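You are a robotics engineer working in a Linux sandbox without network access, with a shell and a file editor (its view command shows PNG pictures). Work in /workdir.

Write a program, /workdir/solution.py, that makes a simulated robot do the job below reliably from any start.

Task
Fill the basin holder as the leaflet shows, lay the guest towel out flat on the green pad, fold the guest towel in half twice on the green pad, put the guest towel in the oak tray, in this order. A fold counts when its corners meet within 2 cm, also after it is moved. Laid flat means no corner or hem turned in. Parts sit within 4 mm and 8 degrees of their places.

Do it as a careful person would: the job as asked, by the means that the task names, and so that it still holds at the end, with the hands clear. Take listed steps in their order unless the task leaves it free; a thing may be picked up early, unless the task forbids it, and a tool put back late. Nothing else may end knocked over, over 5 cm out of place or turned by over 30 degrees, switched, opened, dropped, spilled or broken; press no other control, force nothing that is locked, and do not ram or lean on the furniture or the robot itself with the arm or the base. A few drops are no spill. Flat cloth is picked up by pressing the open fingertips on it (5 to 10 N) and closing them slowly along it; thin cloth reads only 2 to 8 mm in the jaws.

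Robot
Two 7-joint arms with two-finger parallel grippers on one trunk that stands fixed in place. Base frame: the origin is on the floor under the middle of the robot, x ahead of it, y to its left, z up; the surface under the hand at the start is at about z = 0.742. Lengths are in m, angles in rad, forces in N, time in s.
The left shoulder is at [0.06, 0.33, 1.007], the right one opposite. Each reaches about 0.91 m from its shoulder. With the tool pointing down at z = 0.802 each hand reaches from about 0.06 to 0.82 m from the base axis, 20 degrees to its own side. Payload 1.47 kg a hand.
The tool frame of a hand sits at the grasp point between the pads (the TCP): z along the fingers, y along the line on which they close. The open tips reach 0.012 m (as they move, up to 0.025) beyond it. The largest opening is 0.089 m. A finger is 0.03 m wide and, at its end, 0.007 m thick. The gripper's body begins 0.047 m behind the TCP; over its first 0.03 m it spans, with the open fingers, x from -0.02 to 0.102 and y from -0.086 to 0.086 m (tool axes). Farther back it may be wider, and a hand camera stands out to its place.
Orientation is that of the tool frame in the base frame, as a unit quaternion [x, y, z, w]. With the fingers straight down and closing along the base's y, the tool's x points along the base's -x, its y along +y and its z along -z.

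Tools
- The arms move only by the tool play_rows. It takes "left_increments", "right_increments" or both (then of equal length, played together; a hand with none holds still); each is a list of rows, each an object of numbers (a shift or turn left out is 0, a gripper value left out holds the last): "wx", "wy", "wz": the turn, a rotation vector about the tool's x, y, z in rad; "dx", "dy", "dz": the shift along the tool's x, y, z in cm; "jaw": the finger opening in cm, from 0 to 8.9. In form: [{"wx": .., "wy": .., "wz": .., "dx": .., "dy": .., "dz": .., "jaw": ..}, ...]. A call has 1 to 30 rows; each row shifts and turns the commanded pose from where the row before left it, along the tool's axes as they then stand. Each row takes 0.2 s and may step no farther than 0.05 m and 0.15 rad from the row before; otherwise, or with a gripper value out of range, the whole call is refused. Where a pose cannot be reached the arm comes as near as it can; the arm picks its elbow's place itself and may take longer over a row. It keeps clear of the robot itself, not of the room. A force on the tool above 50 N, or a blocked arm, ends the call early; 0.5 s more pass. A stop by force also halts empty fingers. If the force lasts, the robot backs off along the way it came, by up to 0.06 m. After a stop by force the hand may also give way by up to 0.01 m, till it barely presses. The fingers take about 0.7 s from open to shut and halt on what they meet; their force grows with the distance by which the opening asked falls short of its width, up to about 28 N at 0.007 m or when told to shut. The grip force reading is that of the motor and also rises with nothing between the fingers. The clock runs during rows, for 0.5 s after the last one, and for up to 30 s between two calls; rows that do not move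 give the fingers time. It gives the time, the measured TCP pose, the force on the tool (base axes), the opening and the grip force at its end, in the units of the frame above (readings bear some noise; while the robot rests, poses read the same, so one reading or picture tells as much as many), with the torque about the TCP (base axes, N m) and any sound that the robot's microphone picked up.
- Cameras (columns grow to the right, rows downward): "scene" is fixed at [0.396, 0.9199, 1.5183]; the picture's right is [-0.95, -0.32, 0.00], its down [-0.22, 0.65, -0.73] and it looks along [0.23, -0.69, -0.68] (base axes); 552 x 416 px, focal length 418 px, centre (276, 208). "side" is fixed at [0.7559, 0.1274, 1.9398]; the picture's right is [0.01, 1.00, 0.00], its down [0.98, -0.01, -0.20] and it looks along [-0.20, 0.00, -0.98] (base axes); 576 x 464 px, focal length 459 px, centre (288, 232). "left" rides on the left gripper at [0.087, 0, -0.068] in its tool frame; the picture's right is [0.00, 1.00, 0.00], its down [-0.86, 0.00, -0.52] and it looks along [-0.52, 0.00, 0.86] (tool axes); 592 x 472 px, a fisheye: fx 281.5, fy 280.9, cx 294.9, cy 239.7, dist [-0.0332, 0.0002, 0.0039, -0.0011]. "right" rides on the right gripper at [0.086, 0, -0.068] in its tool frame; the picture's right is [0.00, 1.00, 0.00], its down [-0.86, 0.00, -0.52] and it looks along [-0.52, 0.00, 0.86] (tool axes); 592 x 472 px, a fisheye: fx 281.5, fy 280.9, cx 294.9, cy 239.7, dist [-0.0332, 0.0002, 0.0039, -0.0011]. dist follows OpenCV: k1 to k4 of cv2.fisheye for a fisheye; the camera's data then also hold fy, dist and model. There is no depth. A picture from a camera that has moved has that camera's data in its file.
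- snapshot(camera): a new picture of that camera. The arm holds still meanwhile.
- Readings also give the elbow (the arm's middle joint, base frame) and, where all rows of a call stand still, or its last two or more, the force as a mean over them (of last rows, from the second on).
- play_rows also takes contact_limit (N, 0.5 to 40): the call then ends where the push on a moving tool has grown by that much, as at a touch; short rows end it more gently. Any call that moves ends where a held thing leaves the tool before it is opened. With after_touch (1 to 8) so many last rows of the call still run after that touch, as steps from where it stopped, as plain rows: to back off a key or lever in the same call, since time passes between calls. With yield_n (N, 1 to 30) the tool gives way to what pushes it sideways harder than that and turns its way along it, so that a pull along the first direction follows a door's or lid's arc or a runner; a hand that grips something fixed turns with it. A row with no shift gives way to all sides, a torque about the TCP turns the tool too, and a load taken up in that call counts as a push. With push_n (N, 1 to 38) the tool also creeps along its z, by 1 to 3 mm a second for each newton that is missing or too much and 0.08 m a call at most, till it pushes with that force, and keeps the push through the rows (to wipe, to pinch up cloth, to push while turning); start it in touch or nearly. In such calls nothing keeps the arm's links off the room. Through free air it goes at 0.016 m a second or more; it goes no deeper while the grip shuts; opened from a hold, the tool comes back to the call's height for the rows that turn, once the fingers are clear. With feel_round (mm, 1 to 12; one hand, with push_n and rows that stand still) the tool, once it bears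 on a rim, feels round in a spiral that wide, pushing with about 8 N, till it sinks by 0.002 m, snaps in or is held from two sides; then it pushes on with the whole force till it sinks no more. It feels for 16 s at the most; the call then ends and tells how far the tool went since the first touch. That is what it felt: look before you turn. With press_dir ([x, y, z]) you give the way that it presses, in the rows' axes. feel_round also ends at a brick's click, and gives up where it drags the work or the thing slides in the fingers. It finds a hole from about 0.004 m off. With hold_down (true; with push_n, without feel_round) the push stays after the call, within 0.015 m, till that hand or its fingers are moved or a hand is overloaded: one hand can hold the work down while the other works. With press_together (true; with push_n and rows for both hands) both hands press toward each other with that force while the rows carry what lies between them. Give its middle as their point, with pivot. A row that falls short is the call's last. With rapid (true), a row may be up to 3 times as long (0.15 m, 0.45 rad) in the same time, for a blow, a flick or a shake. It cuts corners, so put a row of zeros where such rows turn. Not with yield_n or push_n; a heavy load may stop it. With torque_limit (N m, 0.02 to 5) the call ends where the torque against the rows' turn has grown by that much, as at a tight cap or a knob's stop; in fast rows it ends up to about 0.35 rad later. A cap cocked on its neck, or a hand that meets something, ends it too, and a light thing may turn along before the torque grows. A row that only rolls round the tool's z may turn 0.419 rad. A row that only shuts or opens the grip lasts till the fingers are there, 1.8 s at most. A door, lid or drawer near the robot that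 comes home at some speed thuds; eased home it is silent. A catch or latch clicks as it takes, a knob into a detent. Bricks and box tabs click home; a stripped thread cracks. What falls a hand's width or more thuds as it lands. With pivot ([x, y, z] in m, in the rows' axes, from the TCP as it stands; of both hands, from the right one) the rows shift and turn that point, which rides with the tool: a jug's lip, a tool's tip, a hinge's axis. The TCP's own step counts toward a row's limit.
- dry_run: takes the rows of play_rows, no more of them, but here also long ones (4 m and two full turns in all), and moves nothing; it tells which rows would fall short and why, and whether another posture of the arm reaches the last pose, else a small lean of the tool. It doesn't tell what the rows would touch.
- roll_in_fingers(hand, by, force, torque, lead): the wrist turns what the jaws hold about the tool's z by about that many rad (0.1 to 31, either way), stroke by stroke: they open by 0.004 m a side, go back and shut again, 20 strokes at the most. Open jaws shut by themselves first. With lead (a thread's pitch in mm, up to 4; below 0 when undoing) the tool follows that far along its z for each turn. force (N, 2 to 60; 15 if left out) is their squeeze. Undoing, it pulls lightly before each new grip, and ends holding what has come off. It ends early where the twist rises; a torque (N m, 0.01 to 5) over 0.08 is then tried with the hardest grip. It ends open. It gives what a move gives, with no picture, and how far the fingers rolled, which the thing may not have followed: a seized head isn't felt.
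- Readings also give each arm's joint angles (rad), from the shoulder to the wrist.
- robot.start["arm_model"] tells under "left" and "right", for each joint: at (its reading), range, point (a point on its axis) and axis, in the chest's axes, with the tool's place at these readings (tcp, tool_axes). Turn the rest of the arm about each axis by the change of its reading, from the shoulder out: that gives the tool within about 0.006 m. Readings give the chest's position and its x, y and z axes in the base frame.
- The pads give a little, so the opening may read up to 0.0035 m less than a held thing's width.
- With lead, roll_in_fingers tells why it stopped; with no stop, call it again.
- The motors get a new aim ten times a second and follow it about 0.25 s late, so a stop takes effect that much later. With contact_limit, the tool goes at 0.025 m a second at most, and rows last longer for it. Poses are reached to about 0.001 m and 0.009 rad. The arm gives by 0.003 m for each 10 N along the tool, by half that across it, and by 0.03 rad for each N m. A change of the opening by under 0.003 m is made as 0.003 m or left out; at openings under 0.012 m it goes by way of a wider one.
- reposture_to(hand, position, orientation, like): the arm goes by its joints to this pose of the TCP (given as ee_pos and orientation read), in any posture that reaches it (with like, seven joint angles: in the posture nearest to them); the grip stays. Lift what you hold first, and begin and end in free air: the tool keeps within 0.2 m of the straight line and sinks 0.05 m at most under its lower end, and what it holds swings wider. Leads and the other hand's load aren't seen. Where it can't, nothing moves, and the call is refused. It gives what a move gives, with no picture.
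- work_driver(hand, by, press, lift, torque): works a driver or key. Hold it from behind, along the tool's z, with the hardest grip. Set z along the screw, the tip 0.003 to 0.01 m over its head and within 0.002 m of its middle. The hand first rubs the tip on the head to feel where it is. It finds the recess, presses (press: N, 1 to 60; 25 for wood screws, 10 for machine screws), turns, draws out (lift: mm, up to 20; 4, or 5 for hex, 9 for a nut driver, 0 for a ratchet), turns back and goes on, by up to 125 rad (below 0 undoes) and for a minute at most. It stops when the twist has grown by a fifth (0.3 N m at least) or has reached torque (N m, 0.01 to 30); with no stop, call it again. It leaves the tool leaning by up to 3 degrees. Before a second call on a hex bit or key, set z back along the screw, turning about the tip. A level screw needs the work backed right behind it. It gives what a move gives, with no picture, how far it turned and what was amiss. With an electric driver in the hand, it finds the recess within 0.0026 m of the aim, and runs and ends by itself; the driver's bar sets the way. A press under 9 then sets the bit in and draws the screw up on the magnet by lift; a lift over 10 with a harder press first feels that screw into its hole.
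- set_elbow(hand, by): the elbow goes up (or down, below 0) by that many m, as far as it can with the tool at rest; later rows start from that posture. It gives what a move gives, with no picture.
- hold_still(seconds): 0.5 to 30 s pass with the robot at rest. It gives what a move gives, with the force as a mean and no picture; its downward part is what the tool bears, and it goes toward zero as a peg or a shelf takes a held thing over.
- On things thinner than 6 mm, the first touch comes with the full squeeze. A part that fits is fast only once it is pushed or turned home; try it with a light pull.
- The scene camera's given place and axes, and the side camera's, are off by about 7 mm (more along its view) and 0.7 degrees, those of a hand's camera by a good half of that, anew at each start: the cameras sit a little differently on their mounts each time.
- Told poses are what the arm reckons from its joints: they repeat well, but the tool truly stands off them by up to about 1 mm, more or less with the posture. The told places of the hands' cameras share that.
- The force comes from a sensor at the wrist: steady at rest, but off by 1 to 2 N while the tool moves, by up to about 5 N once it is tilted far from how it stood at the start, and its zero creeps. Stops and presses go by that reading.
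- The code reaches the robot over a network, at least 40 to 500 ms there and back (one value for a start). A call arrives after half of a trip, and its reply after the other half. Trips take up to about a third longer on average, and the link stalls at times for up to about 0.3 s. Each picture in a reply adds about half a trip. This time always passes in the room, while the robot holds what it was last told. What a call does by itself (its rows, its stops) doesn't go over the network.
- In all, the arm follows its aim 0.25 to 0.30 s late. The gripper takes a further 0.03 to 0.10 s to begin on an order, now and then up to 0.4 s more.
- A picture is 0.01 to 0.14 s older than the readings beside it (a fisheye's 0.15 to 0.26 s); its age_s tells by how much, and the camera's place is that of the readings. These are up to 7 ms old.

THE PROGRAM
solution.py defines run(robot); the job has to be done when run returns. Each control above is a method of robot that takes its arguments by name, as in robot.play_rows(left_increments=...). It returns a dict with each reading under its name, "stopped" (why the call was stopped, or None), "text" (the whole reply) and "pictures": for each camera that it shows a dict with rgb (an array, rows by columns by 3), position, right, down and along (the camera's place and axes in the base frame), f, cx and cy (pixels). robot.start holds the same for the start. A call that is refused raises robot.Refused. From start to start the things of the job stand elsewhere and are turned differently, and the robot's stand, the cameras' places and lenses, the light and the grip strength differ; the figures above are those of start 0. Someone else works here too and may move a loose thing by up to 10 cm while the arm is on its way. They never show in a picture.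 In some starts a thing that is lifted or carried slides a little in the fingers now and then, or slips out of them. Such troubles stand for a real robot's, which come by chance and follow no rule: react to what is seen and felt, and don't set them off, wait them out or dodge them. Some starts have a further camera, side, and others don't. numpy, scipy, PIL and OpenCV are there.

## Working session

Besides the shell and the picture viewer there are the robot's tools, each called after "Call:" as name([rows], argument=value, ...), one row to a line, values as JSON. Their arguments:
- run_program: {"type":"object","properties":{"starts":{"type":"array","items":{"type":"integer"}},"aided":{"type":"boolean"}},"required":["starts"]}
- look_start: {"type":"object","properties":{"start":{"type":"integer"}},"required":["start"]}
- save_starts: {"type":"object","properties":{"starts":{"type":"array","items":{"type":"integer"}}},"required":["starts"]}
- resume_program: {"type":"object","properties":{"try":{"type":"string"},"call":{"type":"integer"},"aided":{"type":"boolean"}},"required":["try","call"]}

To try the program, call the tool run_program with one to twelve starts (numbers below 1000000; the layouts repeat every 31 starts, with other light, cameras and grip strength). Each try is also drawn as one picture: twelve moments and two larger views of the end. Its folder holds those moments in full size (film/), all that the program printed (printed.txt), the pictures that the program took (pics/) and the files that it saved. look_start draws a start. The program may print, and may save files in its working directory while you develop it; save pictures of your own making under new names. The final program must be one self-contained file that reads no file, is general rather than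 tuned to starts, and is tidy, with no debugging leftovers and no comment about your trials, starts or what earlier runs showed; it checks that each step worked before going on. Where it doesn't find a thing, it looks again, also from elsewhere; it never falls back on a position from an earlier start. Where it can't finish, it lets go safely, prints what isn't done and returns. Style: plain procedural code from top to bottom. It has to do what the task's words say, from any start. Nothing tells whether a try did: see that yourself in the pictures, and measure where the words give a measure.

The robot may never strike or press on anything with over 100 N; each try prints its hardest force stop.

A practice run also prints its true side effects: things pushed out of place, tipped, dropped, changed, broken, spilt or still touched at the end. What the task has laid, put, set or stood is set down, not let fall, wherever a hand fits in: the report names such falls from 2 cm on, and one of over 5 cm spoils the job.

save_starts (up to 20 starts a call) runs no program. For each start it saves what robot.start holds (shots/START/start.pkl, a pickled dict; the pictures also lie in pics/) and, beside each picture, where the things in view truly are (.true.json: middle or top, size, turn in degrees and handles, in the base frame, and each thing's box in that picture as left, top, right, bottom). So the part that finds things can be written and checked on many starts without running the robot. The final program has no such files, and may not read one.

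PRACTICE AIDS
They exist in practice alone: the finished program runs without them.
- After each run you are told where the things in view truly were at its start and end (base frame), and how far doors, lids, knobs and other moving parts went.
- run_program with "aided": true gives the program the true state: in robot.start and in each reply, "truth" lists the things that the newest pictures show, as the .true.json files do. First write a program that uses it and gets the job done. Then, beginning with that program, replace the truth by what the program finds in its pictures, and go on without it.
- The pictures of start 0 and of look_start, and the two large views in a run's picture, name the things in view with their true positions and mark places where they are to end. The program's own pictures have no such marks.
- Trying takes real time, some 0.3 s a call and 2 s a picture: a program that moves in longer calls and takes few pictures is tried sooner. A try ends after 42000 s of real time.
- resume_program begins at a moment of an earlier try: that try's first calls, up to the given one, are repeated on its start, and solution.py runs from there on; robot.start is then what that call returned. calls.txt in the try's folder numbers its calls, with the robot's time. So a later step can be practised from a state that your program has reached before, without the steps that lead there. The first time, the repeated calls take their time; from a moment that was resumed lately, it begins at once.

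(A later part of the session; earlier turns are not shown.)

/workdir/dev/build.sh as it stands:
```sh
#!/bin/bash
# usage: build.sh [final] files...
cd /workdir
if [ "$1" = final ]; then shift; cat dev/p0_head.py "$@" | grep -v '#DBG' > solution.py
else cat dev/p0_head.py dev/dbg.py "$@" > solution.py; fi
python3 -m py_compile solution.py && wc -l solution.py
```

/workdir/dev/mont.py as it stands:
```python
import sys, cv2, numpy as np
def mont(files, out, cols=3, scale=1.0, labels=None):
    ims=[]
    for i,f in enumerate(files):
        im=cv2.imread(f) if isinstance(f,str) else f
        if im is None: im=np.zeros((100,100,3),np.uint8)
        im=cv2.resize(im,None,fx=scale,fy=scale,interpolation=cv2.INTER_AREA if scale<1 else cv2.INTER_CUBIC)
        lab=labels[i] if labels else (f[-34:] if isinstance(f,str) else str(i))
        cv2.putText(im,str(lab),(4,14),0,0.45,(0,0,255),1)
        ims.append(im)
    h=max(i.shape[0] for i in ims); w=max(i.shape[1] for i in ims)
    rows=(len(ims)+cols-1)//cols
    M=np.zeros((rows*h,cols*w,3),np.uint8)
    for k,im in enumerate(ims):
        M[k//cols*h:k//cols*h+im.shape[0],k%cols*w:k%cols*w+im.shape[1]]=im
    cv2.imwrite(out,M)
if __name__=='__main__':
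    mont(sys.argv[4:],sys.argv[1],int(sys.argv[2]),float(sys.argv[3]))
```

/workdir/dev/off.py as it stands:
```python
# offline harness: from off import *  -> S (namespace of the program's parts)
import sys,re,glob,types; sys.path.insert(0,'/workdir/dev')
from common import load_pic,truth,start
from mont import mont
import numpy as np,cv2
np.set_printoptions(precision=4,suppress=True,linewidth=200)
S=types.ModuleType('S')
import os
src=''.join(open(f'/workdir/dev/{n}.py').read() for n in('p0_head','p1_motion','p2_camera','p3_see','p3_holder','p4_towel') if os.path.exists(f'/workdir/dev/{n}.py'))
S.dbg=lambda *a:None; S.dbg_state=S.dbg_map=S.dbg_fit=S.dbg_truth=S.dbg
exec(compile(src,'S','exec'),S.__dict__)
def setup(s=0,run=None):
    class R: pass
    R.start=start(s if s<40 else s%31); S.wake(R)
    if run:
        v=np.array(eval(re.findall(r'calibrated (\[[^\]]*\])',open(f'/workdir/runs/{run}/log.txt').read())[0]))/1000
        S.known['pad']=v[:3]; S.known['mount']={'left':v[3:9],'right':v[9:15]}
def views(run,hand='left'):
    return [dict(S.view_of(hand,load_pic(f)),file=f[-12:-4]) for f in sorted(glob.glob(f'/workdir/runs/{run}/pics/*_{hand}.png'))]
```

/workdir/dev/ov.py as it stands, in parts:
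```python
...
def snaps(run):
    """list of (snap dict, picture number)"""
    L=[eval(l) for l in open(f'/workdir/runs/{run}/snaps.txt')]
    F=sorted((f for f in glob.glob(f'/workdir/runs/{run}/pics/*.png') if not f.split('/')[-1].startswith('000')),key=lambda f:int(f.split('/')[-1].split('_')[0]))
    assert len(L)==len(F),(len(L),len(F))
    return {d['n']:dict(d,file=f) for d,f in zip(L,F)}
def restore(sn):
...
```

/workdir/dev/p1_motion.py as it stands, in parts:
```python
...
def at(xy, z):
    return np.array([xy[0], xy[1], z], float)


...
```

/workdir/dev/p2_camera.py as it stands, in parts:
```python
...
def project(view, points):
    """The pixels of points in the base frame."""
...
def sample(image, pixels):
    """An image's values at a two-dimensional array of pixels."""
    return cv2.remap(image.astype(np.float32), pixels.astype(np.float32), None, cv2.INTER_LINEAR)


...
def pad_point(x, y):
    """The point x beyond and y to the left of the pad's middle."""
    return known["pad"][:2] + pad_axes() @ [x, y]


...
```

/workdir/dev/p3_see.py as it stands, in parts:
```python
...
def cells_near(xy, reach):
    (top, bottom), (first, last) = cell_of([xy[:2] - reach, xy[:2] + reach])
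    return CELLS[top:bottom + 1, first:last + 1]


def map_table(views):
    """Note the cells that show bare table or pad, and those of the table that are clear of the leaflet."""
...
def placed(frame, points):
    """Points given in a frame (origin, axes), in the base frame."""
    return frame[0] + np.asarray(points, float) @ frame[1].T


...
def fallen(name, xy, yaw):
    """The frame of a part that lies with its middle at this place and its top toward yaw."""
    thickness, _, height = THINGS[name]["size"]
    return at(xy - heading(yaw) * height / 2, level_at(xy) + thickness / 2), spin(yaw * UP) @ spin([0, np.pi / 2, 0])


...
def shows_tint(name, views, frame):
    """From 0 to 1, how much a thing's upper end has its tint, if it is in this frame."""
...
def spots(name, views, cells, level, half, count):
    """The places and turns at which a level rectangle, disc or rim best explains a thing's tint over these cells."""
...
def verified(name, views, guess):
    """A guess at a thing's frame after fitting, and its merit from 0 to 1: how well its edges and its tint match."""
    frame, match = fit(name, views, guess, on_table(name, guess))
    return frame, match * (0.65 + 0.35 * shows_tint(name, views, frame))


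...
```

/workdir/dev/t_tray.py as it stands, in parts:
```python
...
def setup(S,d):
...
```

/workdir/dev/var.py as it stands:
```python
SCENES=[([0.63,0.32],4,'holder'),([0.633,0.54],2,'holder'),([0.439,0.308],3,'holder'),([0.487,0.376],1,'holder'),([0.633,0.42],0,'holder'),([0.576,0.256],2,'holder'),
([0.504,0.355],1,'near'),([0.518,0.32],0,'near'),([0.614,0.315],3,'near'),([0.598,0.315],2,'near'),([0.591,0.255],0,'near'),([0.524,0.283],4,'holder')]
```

```bash
cd /workdir; grep -n "c9[0-9]\]\|c10[0-9]\]\|c8[0-9]\]" runs/029_start14/log.txt | cut -c1-200; ls runs/029_start14/pics | grep left.png | tr '\n' ' '; python3 - <<'E'
for l in open('/workdir/runs/029_start14/snaps.txt'):
    d=eval(l)
    if 35<d['n']<112: print(d['n'],[(t['name'][-6:],t['centre'],t.get('yaw')) for t in d['truth'] if t['name'] in('basin holder','wrapped soap')])
E
```

```text
71:[156/586 c80] gripped 0.0552 ERR beak[0, 0, -1] tilt0 foot0.74
72:[156/586 c80] carry at 0.1 0.014
73:[162/610 c83] track basin holder [ 0.    -0.001  0.001] 0.84
74:[162/610 c83] aim ERR hold[1, 0, 0] tilt1 foot0.74 yaw-0.1
75:[164/622 c85] track basin holder [-0.001 -0.001  0.002] 0.7
76:[164/623 c85] locate basin holder (array([0.529, 0.264, 0.744]), np.False_) [(np.float64(0.64), 0), (np.float64(0.55), 0), (np.float64(0.4), 0)]
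77:[164/623 c85] aim ERR hold[0, -2, 0] tilt1 foot0.74 yaw-0.1
78:[169/648 c87]    ! play_rows stopped in row 11 (left hand): the force on the tool changed by as much as was asked; the commanded pose now lies on the row's line, as far along as t
79:[169/651 c88] pushed -0.0011 ERR beak[0, 0, -1] tilt0 foot0.75
80:[176/672 c93] released ERR beak[1, -2, 0] tilt1 foot0.749
81:[176/672 c93] track basin holder [-0.     0.002 -0.   ] 0.85
82:[176/672 c93] seated? tooth beaker [-0.001  0.001  0.   ] 0.9 1.0
83:[176/673 c93] plan mouthwash bottle [(array([0.721, 0.471, 0.8  ]), np.float64(0.26), np.float64(0.0)), (array([0.531, 0.267, 0.811]), np.float64(0.26), np.float64(0.0))]
84:[180/685 c95] track mouthwash bottle [-0.001 -0.001  0.   ] 0.8
85:[186/706 c100] gripped 0.0296 ERR blue[0, -1, -1] tilt0 foot0.74
86:[186/706 c100] carry at 0.047 0.011
87:[192/734 c102] TROUBLE the mouthwash bottle slid down in the fingers
88:[192/734 c102] carry at 0.122 0.026
89:[193/740 c103]    ! play_rows stopped in row 4 (left hand): the held thing left the tool; the commanded pose is now the measured one
90:[193/740 c103] TROUBLE a move was cut short: stopped in row 4 (left hand): the held thing left the tool; the commanded pose is now the measured one
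000_left.png 005_left.png 009_left.png 014_left.png 016_left.png 019_left.png 022_left.png 038_left.png 048_left.png 051_left.png 054_left.png 058_left.png 061_left.png 063_left.png 066_left.png 068_left.png 071_left.png 074_left.png 079_left.png 083_left.png 087_left.png 093_left.png 095_left.png 101_left.png 104_left.png 107_left.png 110_left.png 116_left.png 118_left.png 124_left.png 131_left.png 133_left.png 135_left.png 138_left.png 140_left.png 142_left.png 145_left.png 147_left.png 149_left.png 152_left.png 157_left.png 167_left.png 169_left.png 172_left.png 175_left.png 177_left.png 179_left.png 182_left.png 184_left.png 186_left.png 188_left.png 194_left.png 205_left.png 207_left.png 210_left.png 212_left.png 214_left.png 216_left.png 219_left.png 221_left.png 223_left.png 226_left.png 232_left.png 235_left.png 238_left.png 244_left.png 246_left.png 251_left.png 254_left.png 256_left.png 260_left.png 265_left.png 268_left.png 270_left.png 272_left.png 274_left.png 277_left.png 279_left.png 281_left.png 283_left.png 285_left.png 288_left.png 290_left.png 293_left.png 295_left.png 297_left.png 299_left.png 301_left.png 303_left.png 305_left.png 309_left.png 311_left.png 313_left.png 315_left.png 317_left.png 319_left.png 321_left.png 324_left.png 326_left.png 330_left.png 332_left.png 334_left.png 336_left.png 338_left.png 341_left.png 343_left.png 345_left.png 347_left.png 350_left.png 352_left.png 354_left.png 356_left.png 359_left.png 361_left.png 363_left.png 365_left.png 367_left.png 370_left.png 372_left.png 374_left.png 377_left.png 379_left.png 381_left.png 383_left.png 385_left.png 387_left.png 390_left.png 392_left.png 394_left.png 397_left.png 399_left.png 401_left.png 403_left.png 405_left.png 407_left.png 410_left.png 412_left.png 414_left.png 418_left.png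 420_left.png 422_left.png 424_left.png 426_left.png 428_left.png 431_left.png 433_left.png 435_left.png 437_left.png 440_left.png 442_left.png 444_left.png 446_left.png 448_left.png 37 [('holder', [0.529, 0.266, 0.757], 17.0), ('d soap', [0.587, 0.214, 0.751], -163.0)]
40 [('holder', [0.529, 0.266, 0.757], 17.0), ('d soap', [0.587, 0.214, 0.751], -163.0)]
42 [('holder', [0.529, 0.266, 0.757], 17.0), ('d soap', [0.587, 0.214, 0.751], -163.0)]
45 [('holder', [0.529, 0.266, 0.757], 17.0), ('d soap', [0.587, 0.214, 0.751], -163.0)]
47 [('holder', [0.529, 0.266, 0.757], 17.0), ('d soap', [0.587, 0.214, 0.751], -163.0)]
49 [('holder', [0.529, 0.266, 0.757], 17.0), ('d soap', [0.587, 0.214, 0.751], -163.0)]
51 [('holder', [0.529, 0.266, 0.757], 17.0), ('d soap', [0.587, 0.214, 0.751], -163.0)]
53 [('holder', [0.529, 0.266, 0.757], 17.0), ('d soap', [0.587, 0.214, 0.751], -163.0)]
55 [('holder', [0.529, 0.266, 0.757], 17.0), ('d soap', [0.587, 0.214, 0.751], -163.0)]
57 [('holder', [0.529, 0.266, 0.757], 17.0), ('d soap', [0.587, 0.214, 0.751], -163.0)]
62 [('holder', [0.529, 0.266, 0.757], 17.0), ('d soap', [0.587, 0.214, 0.751], -163.0)]
65 [('holder', [0.529, 0.266, 0.757], 17.0), ('d soap', [0.587, 0.214, 0.751], -163.0)]
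68 [('holder', [0.529, 0.265, 0.757], 17.0), ('d soap', [0.587, 0.214, 0.751], -163.0)]
73 [('holder', [0.529, 0.266, 0.757], 17.0), ('d soap', [0.587, 0.214, 0.751], -163.0)]
75 [('holder', [0.529, 0.266, 0.757], 17.0), ('d soap', [0.587, 0.214, 0.751], -163.0)]
80 [('holder', [0.529, 0.266, 0.757], 17.0), ('d soap', [0.587, 0.214, 0.751], -163.0)]
83 [('holder', [0.529, 0.266, 0.757], 17.0), ('d soap', [0.587, 0.214, 0.751], -163.0)]
85 [('holder', [0.529, 0.266, 0.757], 17.0), ('d soap', [0.587, 0.214, 0.751], -163.0)]
88 [('holder', [0.529, 0.265, 0.757], 17.0), ('d soap', [0.587, 0.214, 0.751], -163.0)]
93 [('holder', [0.529, 0.266, 0.757], 17.0), ('d soap', [0.587, 0.214, 0.751], -163.0)]
95 [('holder', [0.529, 0.266, 0.757], 17.0), ('d soap', [0.587, 0.214, 0.751], -163.0)]
100 [('holder', [0.529, 0.266, 0.757], 17.0), ('d soap', [0.587, 0.214, 0.751], -163.0)]
106 [('holder', [0.529, 0.227, 0.757], 4.0), ('d soap', [0.585, 0.17, 0.751], -175.0)]
108 [('holder', [0.529, 0.227, 0.757], 4.0), ('d soap', [0.585, 0.17, 0.751], -175.0)]
110 [('holder', [0.529, 0.227, 0.757], 4.0), ('d soap', [0.585, 0.17, 0.751], -175.0)]
```

```bash
cd /workdir; ls runs/029_start19/film runs/029_start1/film; P=$(ls runs/029_start14/pics/*left.png | sort -t/ -k4 -n | tail -9); python3 dev/mont.py v/a.png 3 1 $(echo $P | cut -d' ' -f1-3) $(ls runs/029_start19/film/*.png | sed -n 11p) $(ls runs/029_start1/film/*.png | sed -n 11p) $(ls runs/029_start14/film/*.png | sed -n 2p)
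```

```text
runs/029_start1/film:
00_0s.png
01_7s.png
02_7s.png
03_12s.png
04_18s.png
05_24s.png
06_24s.png
07_35s.png
08_41s.png
09_46s.png
10_46s.png
11_48s.png

runs/029_start19/film:
00_0s.png
01_7s.png
02_7s.png
03_13s.png
04_18s.png
05_24s.png
06_24s.png
07_35s.png
08_40s.png
09_48s.png
10_48s.png
11_48s.png
```

View /workdir/v/a.png

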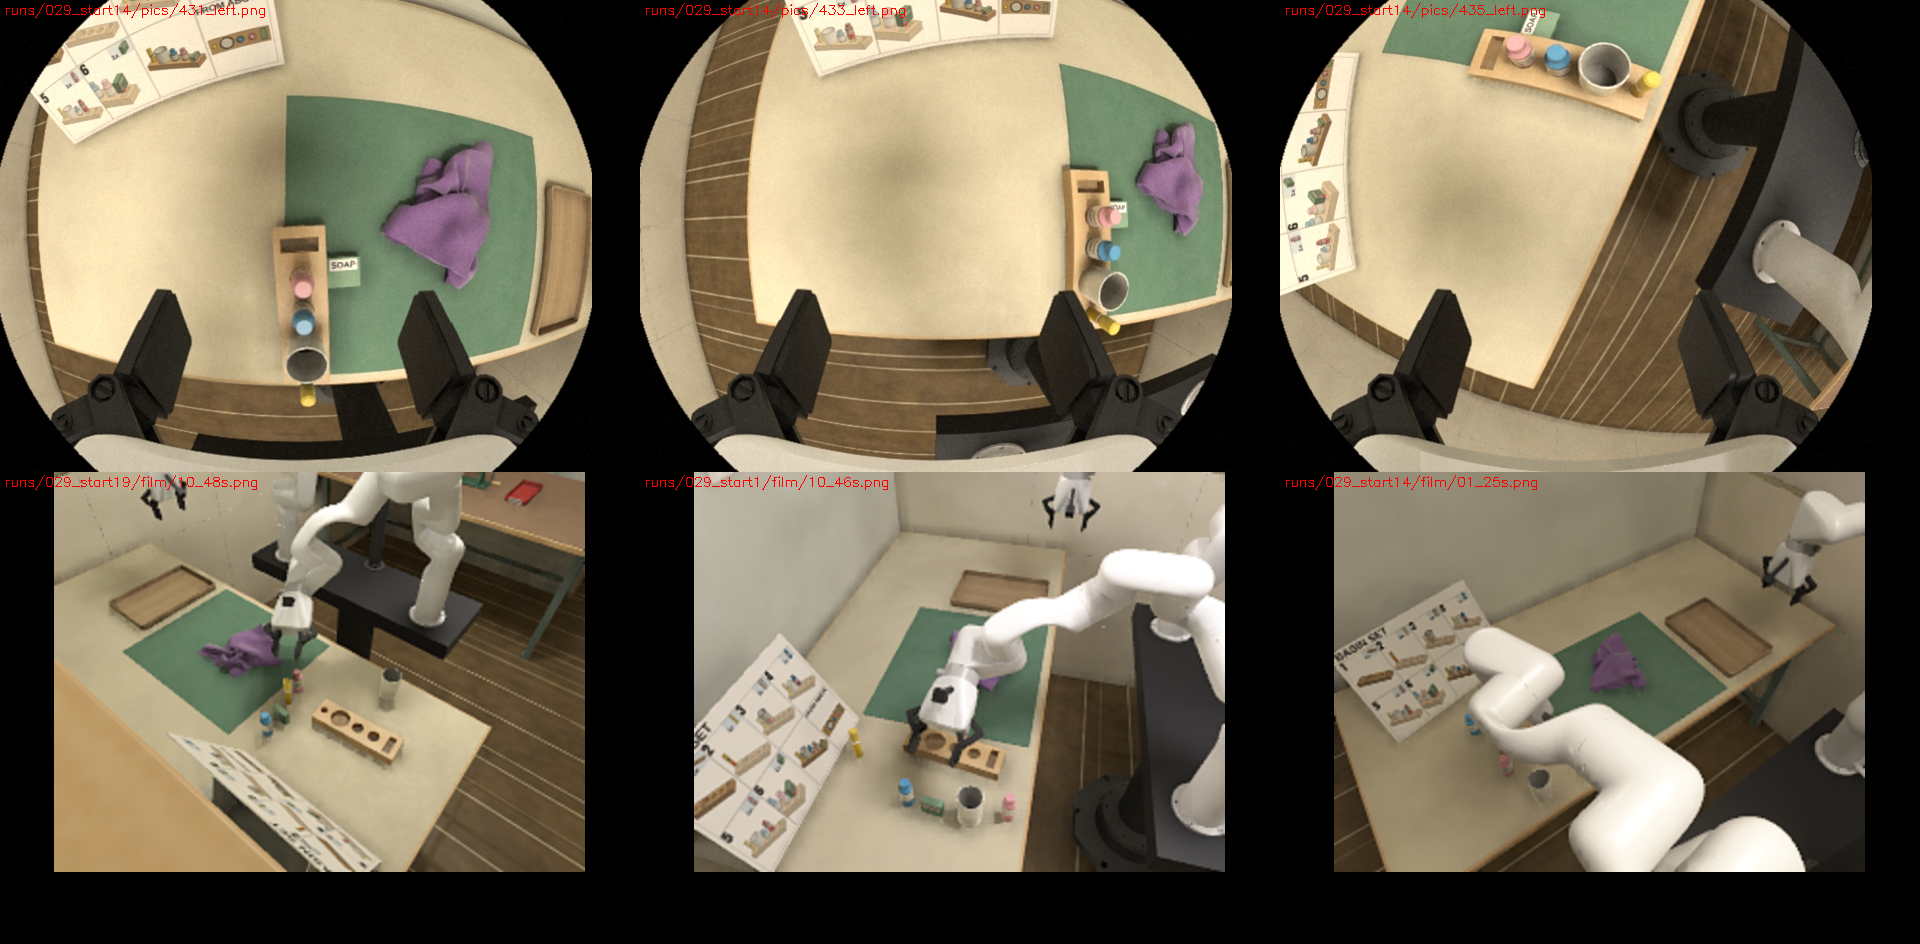

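```bash
cd /workdir/dev; cat ov.py; cat > t_soap.py <<'E'
from ov import *
run='029_start14'; setup(14,run); sn=snaps(run); K=S.known
ns=sorted(n for n in sn if n>36)
def stock(n): return [restore(sn[k]) for k in ns[ns.index(n)-2:ns.index(n)+1]]
for n in eval(sys.argv[1]):
    V=stock(n); K.pop('table',None); S.map_table(V); K['frames'].pop(S.SOAP,None)
    t=[t for k in ns if k<=n for t in sn[k]['truth'] if t['name']==S.SOAP][-1]
    c=np.array(t['centre'][:2]); print(n,t['centre'],t['yaw'])
    R=[S.verified(S.SOAP,V,S.fallen(S.SOAP,c,np.radians(t['yaw'])+k*np.pi/2)) for k in range(4)]
    print('  truth merits',[round(m,2) for f,m in R],[round(float(S.shows_tint(S.SOAP,V,f)),2) for f,m in R],'single',[round(max(S.verified(S.SOAP,[v],f)[1] for f,m in R),2) for v in V])
    cells=S.cells_near(S.pad_point(0.03,0.36),0.43)
    print('  spots',[(xy.round(3).tolist(),round(y,2)) for xy,y in S.spots(S.SOAP,V,cells,.018*.7,[.0225,.025],4)])
    f=max(R,key=lambda r:r[1])[0]
    for z in(.01,.03,.043):
        px=S.project(V[0],S.placed(f,[[(-.009,y,z) for y in(-.018,0,.018)]])); print('  z',z,S.sample(V[0]['red'],px).round(2),S.sample(V[0]['blue'],px).round(2),S.sample(V[0]['light'],px).round(2))
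    px=S.project(V[0],np.array([[S.at(c+d,.742) for d in([.05,0],[0,-.05],[-.05,-.02])]])); print('  pad',S.sample(V[0]['red'],px).round(2),S.sample(V[0]['blue'],px).round(2),S.sample(V[0]['light'],px).round(2))
E
python3 t_soap.py "[42,49,110,234,240]"
```

```text
# ov.py run start pic name ... : overlay
import sys; sys.path.insert(0,'/workdir/dev')
from off import *
def pic(run,n,hand='left'): return S.view_of(hand,load_pic(f'/workdir/runs/{run}/pics/{n:03d}_{hand}.png'))
def draw(v,items,scale=1):
    im=v['rgb'].astype(np.uint8)[...,::-1].copy(); im[~v['free']]=im[~v['free']]//2+np.array([60,0,0],np.uint8)
    im=cv2.resize(im,None,fx=scale,fy=scale,interpolation=cv2.INTER_CUBIC)
    for n,f in items:
        P=S.placed(f,S.edges_of(n,S.within(f,S.camera_pose(v)[0]))[0])
        for p in S.project(v,P): cv2.circle(im,tuple(np.rint((p+.5)*scale-.5).astype(int)),1,(0,0,255),-1)
    return im
def snaps(run):
    """list of (snap dict, picture number)"""
    L=[eval(l) for l in open(f'/workdir/runs/{run}/snaps.txt')]
    F=sorted((f for f in glob.glob(f'/workdir/runs/{run}/pics/*.png') if not f.split('/')[-1].startswith('000')),key=lambda f:int(f.split('/')[-1].split('_')[0]))
    assert len(L)==len(F),(len(L),len(F))
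    return {d['n']:dict(d,file=f) for d,f in zip(L,F)}
def restore(sn):
    from scipy.spatial.transform import Rotation
    S.known['frames']={k:(np.array(v[0]),np.array(v[1])) for k,v in sn['frames'].items()}
    S.known['seated']=list(sn['seated'])
    S.known.pop('held',None)
    if sn['held']: S.known['held']={k:(np.array(v) if k in('offset','turn') else v) for k,v in sn['held'].items()}
    r=dict(S.known['reply'])
    for h in S.HANDS:
        r[h+'_ee_pos']=sn['pose'][h][0]; r[h+'_orientation']=Rotation.from_matrix(np.array(sn['pose'][h][1])).as_quat(); r[h+'_opening']=sn['open'][h]
    S.known['reply']=r
    hand='left' if 'left' in sn['file'] else 'right'
    return S.view_of(hand,load_pic(sn['file']))
def prep(run):
    s=int(run.split('start')[1]); setup(s,run)
    V=views(run)[:6]; views(run,'right')
    S.map_table(V)
    return snaps(run)
42 [0.587, 0.214, 0.751] -163.0
  truth merits [np.float64(0.46), np.float64(0.46), np.float64(0.43), np.float64(0.49)] [1.0, 1.0, 0.86, 1.0] single [np.float64(0.57), np.float64(0.48), np.float64(0.59)]
  spots [([0.572, 0.208], np.float64(0.24)), ([0.596, 0.2], np.float64(1.44)), ([0.584, 0.23], np.float64(1.92)), ([0.578, 0.182], np.float64(0.48))]
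  z 0.01 [[0.27 0.07 0.05]] [[ 0.13 -0.01  0.01]] [[4.84 5.02 4.91]]
  z 0.03 [[0.27 0.07 0.05]] [[ 0.14 -0.    0.  ]] [[5.03 4.98 4.77]]
  z 0.043 [[0.15 0.07 0.04]] [[ 0.06 -0.    0.01]] [[4.87 4.87 4.51]]
  pad [[0.01 0.01 0.02]] [[-0.    0.01  0.02]] [[4.65 4.79 4.73]]
49 [0.587, 0.214, 0.751] -163.0
  truth merits [np.float64(0.49), np.float64(0.48), np.float64(0.4), np.float64(0.45)] [1.0, 0.74, 0.72, 1.0] single [np.float64(0.6), np.float64(0.38), np.float64(0.64)]
  spots [([0.572, 0.206], np.float64(0.24)), ([0.596, 0.198], np.float64(1.68)), ([0.78, -0.01], np.float64(0.96)), ([0.584, 0.228], np.float64(1.92))]
  z 0.01 [[0.24 0.27 0.25]] [[0.13 0.14 0.13]] [[5.12 4.96 5.17]]
  z 0.03 [[0.07 0.06 0.06]] [[-0.02 -0.01 -0.01]] [[4.88 5.02 5.03]]
  z 0.043 [[0.05 0.06 0.06]] [[ 0.   -0.    0.01]] [[4.78 4.91 5.01]]
  pad [[0.02 0.   0.  ]] [[-0.01  0.01 -0.  ]] [[4.63 4.79 4.74]]
110 [0.585, 0.17, 0.751] -175.0
  truth merits [np.float64(0.37), np.float64(0.39), np.float64(0.43), np.float64(0.44)] [1.0, 0.78, 0.94, 0.78] single [np.float64(0.6), np.float64(0.47), np.float64(0.45)]
  spots [([0.57, 0.164], np.float64(3.12)), ([0.594, 0.156], np.float64(1.2)), ([0.576, 0.138], np.float64(0.48))]
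  z 0.01 [[0.13 0.2  0.07]] [[0.02 0.12 0.01]] [[4.79 5.41 5.18]]
  z 0.03 [[0.16 0.18 0.08]] [[0.04 0.08 0.01]] [[4.9  5.23 5.1 ]]
  z 0.043 [[0.18 0.14 0.09]] [[0.02 0.02 0.01]] [[4.86 5.01 4.97]]
  pad [[-0.   -0.01  0.02]] [[-0.01  0.01  0.02]] [[4.75 4.87 4.87]]
234 [0.585, 0.17, 0.751] -175.0
  truth merits [np.float64(0.47), np.float64(0.54), np.float64(0.52), np.float64(0.55)] [1.0, 1.0, 0.86, 1.0] single [np.float64(0.57), np.float64(0.44), np.float64(0.58)]
  spots [([0.568, 0.164], np.float64(3.12)), ([0.592, 0.156], np.float64(1.2)), ([0.78, -0.008], np.float64(0.96))]
  z 0.01 [[0.12 0.2  0.07]] [[0.01 0.12 0.01]] [[4.82 5.37 5.17]]
  z 0.03 [[0.17 0.17 0.07]] [[0.06 0.07 0.  ]] [[4.98 5.18 5.08]]
  z 0.043 [[0.15 0.14 0.07]] [[-0.01  0.02 -0.01]] [[4.83 4.97 4.92]]
  pad [[ 0.   -0.02  0.02]] [[-0.    0.    0.01]] [[4.74 4.84 4.85]]
240 [0.585, 0.17, 0.751] -175.0
  truth merits [np.float64(0.45), np.float64(0.37), np.float64(0.39), np.float64(0.52)] [1.0, 0.11, 0.68, 1.0] single [np.float64(0.44), np.float64(0.43), np.float64(0.64)]
  spots [([0.568, 0.16], np.float64(3.12)), ([0.594, 0.158], np.float64(1.44)), ([0.778, -0.016], np.float64(2.88)), ([0.678, 0.236], np.float64(0.0))]
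  z 0.01 [[0.14 0.17 0.07]] [[0.06 0.1  0.01]] [[5.11 5.43 5.25]]
  z 0.03 [[0.19 0.16 0.07]] [[0.09 0.07 0.01]] [[5.17 5.26 5.17]]
  z 0.043 [[0.27 0.2  0.15]] [[-0.01 -0.01 -0.02]] [[5.   5.04 5.02]]
  pad [[ 0.02 -0.01  0.01]] [[0.01 0.01 0.01]] [[4.8  4.94 4.97]]
```

```bash
cd /workdir; ls; ls dev | head -100; cat dev/b.sh; wc -l dev/p*.py
```

```text
__pycache__
dev
pics
runs
shots
solution.py
start0
v
b.sh
b12.sh
bias.py
build.sh
col.py
common.py
cv_data.py
cv_data2.py
cv_data3.py
cv_show.py
cv_show2.py
cv_show3.py
cv_test.py
cv_two.py
dbg.py
e1.py
e10.py
e11.py
e12.py
e13.py
e2.py
e3.py
e4.py
e5.py
e6.py
e6lib.py
e7.py
e8.py
e9.py
final_v1.txt
final_v2.txt
hmap.py
judge.py
leaf.py
lg.sh
lib0.py
lint.py
map.py
maps.py
maps.sh
mkres.py
mont.py
off.py
old2_p4_towel.txt
old3_p3_holder.txt
old3_p4_towel.txt
old4_p3_holder.txt
old4_p4_towel.txt
old5_p3_see.txt
old5_p4_towel.txt
old5_p5_main.txt
old6_p0_head.txt
old6_p3_holder.txt
old6_p4_towel.txt
old6_p5_main.txt
old_p3_holder.txt
old_p3_see.txt
old_p4_towel.txt
ov.py
p0_head.py
p1_motion.py
p2_camera.py
p3_holder.py
p3_see.py
p4_towel.py
p5_main.py
r026.txt
r027.txt
r028.txt
rect.py
res.py
seq.py
show.py
stages.py
stair.py
sum.sh
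t_block.py
t_cal.py
t_cal2.py
t_e13.py
t_high.py
t_high2.py
t_mc.py
t_mc2.py
t_mc3.py
t_new1.py
t_new2.py
t_padest.py
t_pic.py
t_pk.py
t_plan.py
t_rim.py
t_see.py
t_see2.py
t_slips.py
t_soap.py
t_spill.py
t_stag.py
t_stag2.py
t_stag3.py
#!/bin/bash
# b.sh final | b.sh "python expr in stage and pad (x,y in mm) that says whether to force one redo"
cd /workdir; P="dev/p1_motion.py dev/p2_camera.py dev/p3_see.py dev/p3_holder.py dev/p4_towel.py dev/p5_main.py"
if [ "$1" = final ]; then dev/build.sh final $P; else cat > dev/var.py <<V
PATIENCE=${2:-1000}
def FORCE(stage):
    x,y=np.round(known['pad'][:2]*20).astype(int).tolist()
    if _D.get('forced') or _D.get('flats',0)>1 or not (${1:-False}): return False
    _D['forced']=True; return True
V
dev/build.sh $P dev/var.py; fi
   56 dev/p0_head.py
  228 dev/p1_motion.py
  179 dev/p2_camera.py
  512 dev/p3_holder.py
  288 dev/p3_see.py
  688 dev/p4_towel.py
   61 dev/p5_main.py
 2012 total
```

```bash
cd /workdir; cat dev/p0_head.py dev/p1_motion.py
```

```text
"""Fill the basin holder, lay the guest towel flat, fold it twice and put it in the oak tray."""
import itertools

import cv2
import numpy as np
from scipy import ndimage
from scipy.optimize import least_squares
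from scipy.spatial.transform import Rotation

HANDS = ("left", "right")
OTHER = {"left": "right", "right": "left"}
SIDE = {"left": 1.0, "right": -1.0}
UP = np.array([0.0, 0.0, 1.0])

# Sizes of the things, in m.
TABLE_Z = 0.740
PAD_Z = 0.742
TRAY_FLOOR = 0.746
PAD_HALF = np.array([0.225, 0.255])
TOWEL_LONG, TOWEL_SHORT, LAYER = 0.437, 0.277, 0.006
STRIP, PACKET = 0.145, 0.222  # the towel's width after the first fold, and its length after the second

# The rigid things, in frames at the middle of their feet, with z up and x along the holder.
#   size: along x, y and z.  rings: radius and height of the foot, of the body's upper end and of the top.
#   tint: red and blue against the pad's green, and how far they may stray.  label: the heights of a pale band.
#   socket, bore: its place along the holder and that hole's size.  grip: where the pads hold it, over its foot.
#   mouth: the inner edge of the tray's rim, which shows more sharply than the outer one.
HOLDER, BEAKER, SOAP, TRAY = "basin holder", "tooth beaker", "wrapped soap", "oak tray"
BOTTLE = dict(size=(0.03, 0.03, 0.083), rings=((0.015, 0.002), (0.015, 0.058), (0.01, 0.083)), label=(0.024, 0.05),
              bore=0.0317, grip=0.05)
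WOOD = (0.44, -0.16, 0.13, 0.17)
THINGS = {
    "toothbrush tube": dict(size=(0.02, 0.02, 0.1), rings=((0.009, 0.002), (0.0096, 0.096), (0.0096, 0.097)),
                            tint=(0.38, -0.75, 0.16, 0.5), label=(0.06, 0.064), socket=-0.1028, bore=0.0198, grip=0.07),
    BEAKER: dict(size=(0.056, 0.056, 0.085), rings=((0.026, 0.002), (0.028, 0.085), (0.026, 0.085)),
                 tint=(0.265, 0.12, 0.06, 0.065), socket=-0.0518, bore=0.0538, grip=0.062),
    "mouthwash bottle": dict(BOTTLE, tint=(-0.2, 0.38, 0.25, 0.18), socket=0.0021),
    "hand cream bottle": dict(BOTTLE, tint=(0.53, 0.2, 0.16, 0.12), socket=0.05),
    SOAP: dict(size=(0.018, 0.05, 0.045), tint=(0.09, -0.01, 0.065, 0.1), label=(0.023, 0.04), socket=0.0962,
               bore=(0.0196, 0.0515), grip=0.04),
    HOLDER: dict(size=(0.243, 0.072, 0.03), tint=WOOD),
    TRAY: dict(size=(0.33, 0.215, 0.028), tint=WOOD, mouth=(0.32, 0.205, 0.028)),
}
PARTS = list(THINGS)[:5]  # in the leaflet's order
SOCKET_FLOOR = 0.009

PATIENCE = 2000.0  # the time in s after which the towel is given up

# What the program has learnt so far: the last readings, the commanded poses, the things' places.
known = {}


class Trouble(Exception):
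    """A step did not work."""


# ---------------------------------------------------------------- geometry

def unit(v):
    v = np.asarray(v, float)
    return v / (np.linalg.norm(v) + 1e-12)


def wrap(angle):
    return (angle + np.pi) % (2 * np.pi) - np.pi


def bearing(v):
    return np.arctan2(v[1], v[0])


def heading(angle):
    return np.array([np.cos(angle), np.sin(angle)])


def across(v):
    """The level vector a quarter turn to the left of v."""
    return np.array([-v[1], v[0]])


def at(xy, z):
    return np.array([xy[0], xy[1], z], float)


def spin(vector):
    return Rotation.from_rotvec(np.asarray(vector, float)).as_matrix()


def turn_between(a, b):
    return Rotation.from_matrix(a.T @ b).as_rotvec()


def tool(yaw, lean=0.0, towards=None):
    """Tool axes: fingers down, camera on the side of yaw, the tips leaning to the bearing given."""
    c, s = np.cos(yaw), np.sin(yaw)
    towards = yaw if towards is None else towards
    return spin(-lean * at(across(heading(towards)), 0)) @ np.array([[c, s, 0], [s, -c, 0], [0, 0, -1.0]])


def tip_reach(opening):
    """How far the fingertips stand beyond the TCP at this opening."""
    return np.sqrt(0.055 ** 2 - (opening / 2 - 0.009) ** 2) - 0.030


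# ---------------------------------------------------------------- the arms

def shoulder(hand):
    return known["chest"] + known["chest_axes"] @ known["model"][hand]["point"][0]


def outward(hand, point):
    return bearing(np.asarray(point)[:2] - shoulder(hand)[:2])


def stretch_of(hand, point, axes):
    """How far from the shoulder the wrist has to be for this pose; the arm spans 0.649 m."""
    wrist = point - 0.247 * axes[:, 2] - shoulder(hand)
    along = wrist @ axes[:, 2]
    return np.hypot(along, np.linalg.norm(wrist - along * axes[:, 2]) - 0.076)


def in_reach(hand, point, axes):
    return stretch_of(hand, point, axes) < 0.636


def leaning(hand, point, yaw, least=0.0):
    """The pose at this point that leans outward no more than the reach asks for."""
    for lean in np.arange(least, 1.4, 0.04):
        axes = tool(yaw, lean, outward(hand, point))
        if stretch_of(hand, point, axes) < 0.62:
            break
    return np.asarray(point, float), axes


def easy_yaw(hand, point, yaw):
    """Of yaw and its opposite, the one with the last joint nearer to the middle of its range."""
    out = outward(hand, point)
    return out + wrap(2 * (yaw - out)) / 2


def forward(hand, joints):
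    """The TCP, the tool axes, and the joints' points and axes at these joint angles."""
    model = known["model"][hand]
    turn, shift, points, axes = known["chest_axes"], known["chest"], [], []
    for point, axis, angle in zip(np.array(model["point"]), model["axis"], np.subtract(joints, model["at"])):
        points.append(turn @ point + shift)
        axes.append(turn @ unit(axis))
        step = spin(unit(axis) * angle)
        shift, turn = shift + turn @ (point - step @ point), turn @ step
    return turn @ model["tcp"] + shift, turn @ np.array(model["tool_axes"]).T, np.array(points), np.array(axes)


def inverse(hand, point, axes, joints=None):
    """Joint angles for a pose, elbow up unless others are given to begin from; None if out of reach."""
    model = known["model"][hand]
    low, high = np.array(model["range"]).T
    if joints is None:
        out = outward(hand, point)
        joints = np.array([out * model["axis"][0][2], 0.2, 0, 1.6, 0, 1.3, SIDE[hand] * wrap(bearing(axes[:, 0]) - out)])
    for _ in range(60):
        tcp, now, points, pivots = forward(hand, joints)
        miss = np.r_[point - tcp, 0.3 * now @ turn_between(now, axes)]
        if np.linalg.norm(miss) < 5e-4:
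            return joints
        slope = np.r_[np.cross(pivots, tcp - points).T, 0.3 * pivots.T]
        step = slope.T @ np.linalg.solve(slope @ slope.T + 1e-4 * np.eye(6), miss)
        joints = np.clip(joints + step * min(1, 0.3 / np.abs(step).max()), low + 0.05, high - 0.05)
    return None


def pose(hand):
    reply = known["reply"]
    return np.array(reply[hand + "_ee_pos"], float), Rotation.from_quat(reply[hand + "_orientation"]).as_matrix()


def opening(hand):
    return known["reply"][hand + "_opening"]


def call(control, **arguments):
    try:
        reply = getattr(known["robot"], control)(**arguments)
    except known["robot"].Refused as refusal:
        raise Trouble("%s was refused: %s" % (control, refusal)) from None
    if "left_ee_pos" in reply:
        known["reply"] = reply
    dbg_reply(control, reply)  #DBG
    return reply


def rows_along(poses, costs, count, ease):
    """So many rows that lead through the poses; costs is the running length of the way in rows."""
    share = np.arange(1, count + 1) / count
    if ease:
        share = share - 0.6 * np.sin(2 * np.pi * share) / (2 * np.pi)
    rows, (point, axes) = [], poses[0]
    for cost in share * costs[-1]:
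        leg = min(np.searchsorted(costs, cost, "right"), len(poses) - 1)
        part = (cost - costs[leg - 1]) / (costs[leg] - costs[leg - 1])
        (p0, a0), (p1, a1) = poses[leg - 1], poses[leg]
        next_point, next_axes = p0 + part * (p1 - p0), a0 @ spin(part * turn_between(a0, a1))
        values = np.r_[100 * axes.T @ (next_point - point), turn_between(axes, next_axes)]
        rows.append(dict(zip(("dx", "dy", "dz", "wx", "wy", "wz"), values.tolist())))
        point, axes = next_point, next_axes
    return rows


def play(rows, **options):
    """Play each hand's rows together. Tells whether they all ran."""
    for first in range(0, len(next(iter(rows.values()))), 30):
        reply = call("play_rows", **{hand + "_increments": part[first:first + 30] for hand, part in rows.items()}, **options)
        if reply["stopped"] or "out of reach" in reply["text"]:
            known["aim"].update({hand: pose(hand) for hand in rows})
            return False
    return True


def roll_of(hand, point, axes):
    """About the last joint's angle in this pose: 0 with the camera on the far side."""
    out = outward(hand, point)
    upright = Rotation.align_vectors([-UP], [axes[:, 2]])[0].as_matrix() @ axes
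    return wrap(bearing(upright[:, 0]) - out)


def move(ways, speed=0.24, jaw=None, ease=False, rest=0, **options):
    """Lead each hand through its way, a list of points or (point, axes). Tells whether they all arrived."""
    plans = {}
    for hand, way in ways.items():
        poses = [known["aim"][hand]]
        for stop in way:
            stop = stop if isinstance(stop, tuple) else (np.asarray(stop, float), poses[-1][1])
            rolls = roll_of(hand, *poses[-1]), roll_of(hand, *stop)
            if abs(rolls[0] - rolls[1]) > 2.2:
                middle = (poses[-1][0] + stop[0]) / 2
                poses.append(leaning(hand, middle, outward(hand, middle) + np.mean(rolls)))
            poses.append(stop)
        legs = [max(np.linalg.norm(b[0] - a[0]) / (0.2 * speed), np.linalg.norm(turn_between(a[1], b[1])) / 0.145, 1e-6)
                for a, b in zip(poses, poses[1:])]
        plans[hand] = poses, np.r_[0, np.cumsum(legs)]
    count = int(np.ceil(max(costs[-1] for _, costs in plans.values()) * (1.6 if ease else 1)))
    rows = {hand: rows_along(*plan, count, ease) + [{"dz": 0.0}] * rest for hand, plan in plans.items()}
    if jaw is not None:
        for hand in rows:
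            rows[hand][0]["jaw"] = 100.0 * jaw
    if not play(rows, **options):
        return False
    for hand, (poses, _) in plans.items():
        astray = np.linalg.norm(pose(hand)[0] - poses[-1][0]) > 0.012
        known["aim"][hand] = pose(hand) if astray else poses[-1]
    return True


def go(ways, **options):
    """A move that has to arrive."""
    if not move(ways, **options):
        raise Trouble("a move was cut short: %s" % (known["reply"]["stopped"] or "out of reach"))


def aimed(hand, shift=0.0):
    return known["aim"][hand][0] + shift


def set_jaws(hands, width):
    play({hand: [{"jaw": 100.0 * width}] for hand in hands})


def reposture(hand, point, axes):
    """Go to a pose by the joints, elbow up."""
    joints = inverse(hand, point, axes)
    if joints is None:
        raise Trouble("no posture for the %s arm" % hand)
    call("reposture_to", hand=hand, position=np.asarray(point, float).tolist(),
         orientation=Rotation.from_matrix(axes).as_quat().tolist(), like=joints.tolist())
    known["aim"][hand] = pose(hand)


def wake(robot):
    start = robot.start
    known.clear()
    known.update(robot=robot, reply=start, model=start["arm_model"], chest=np.array(start["chest position"], float),
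                 chest_axes=np.array(start["chest axes"], float).T, mount={}, tint={}, frames={}, seated=[], slid=False)
    known["aim"] = {hand: pose(hand) for hand in HANDS}
```

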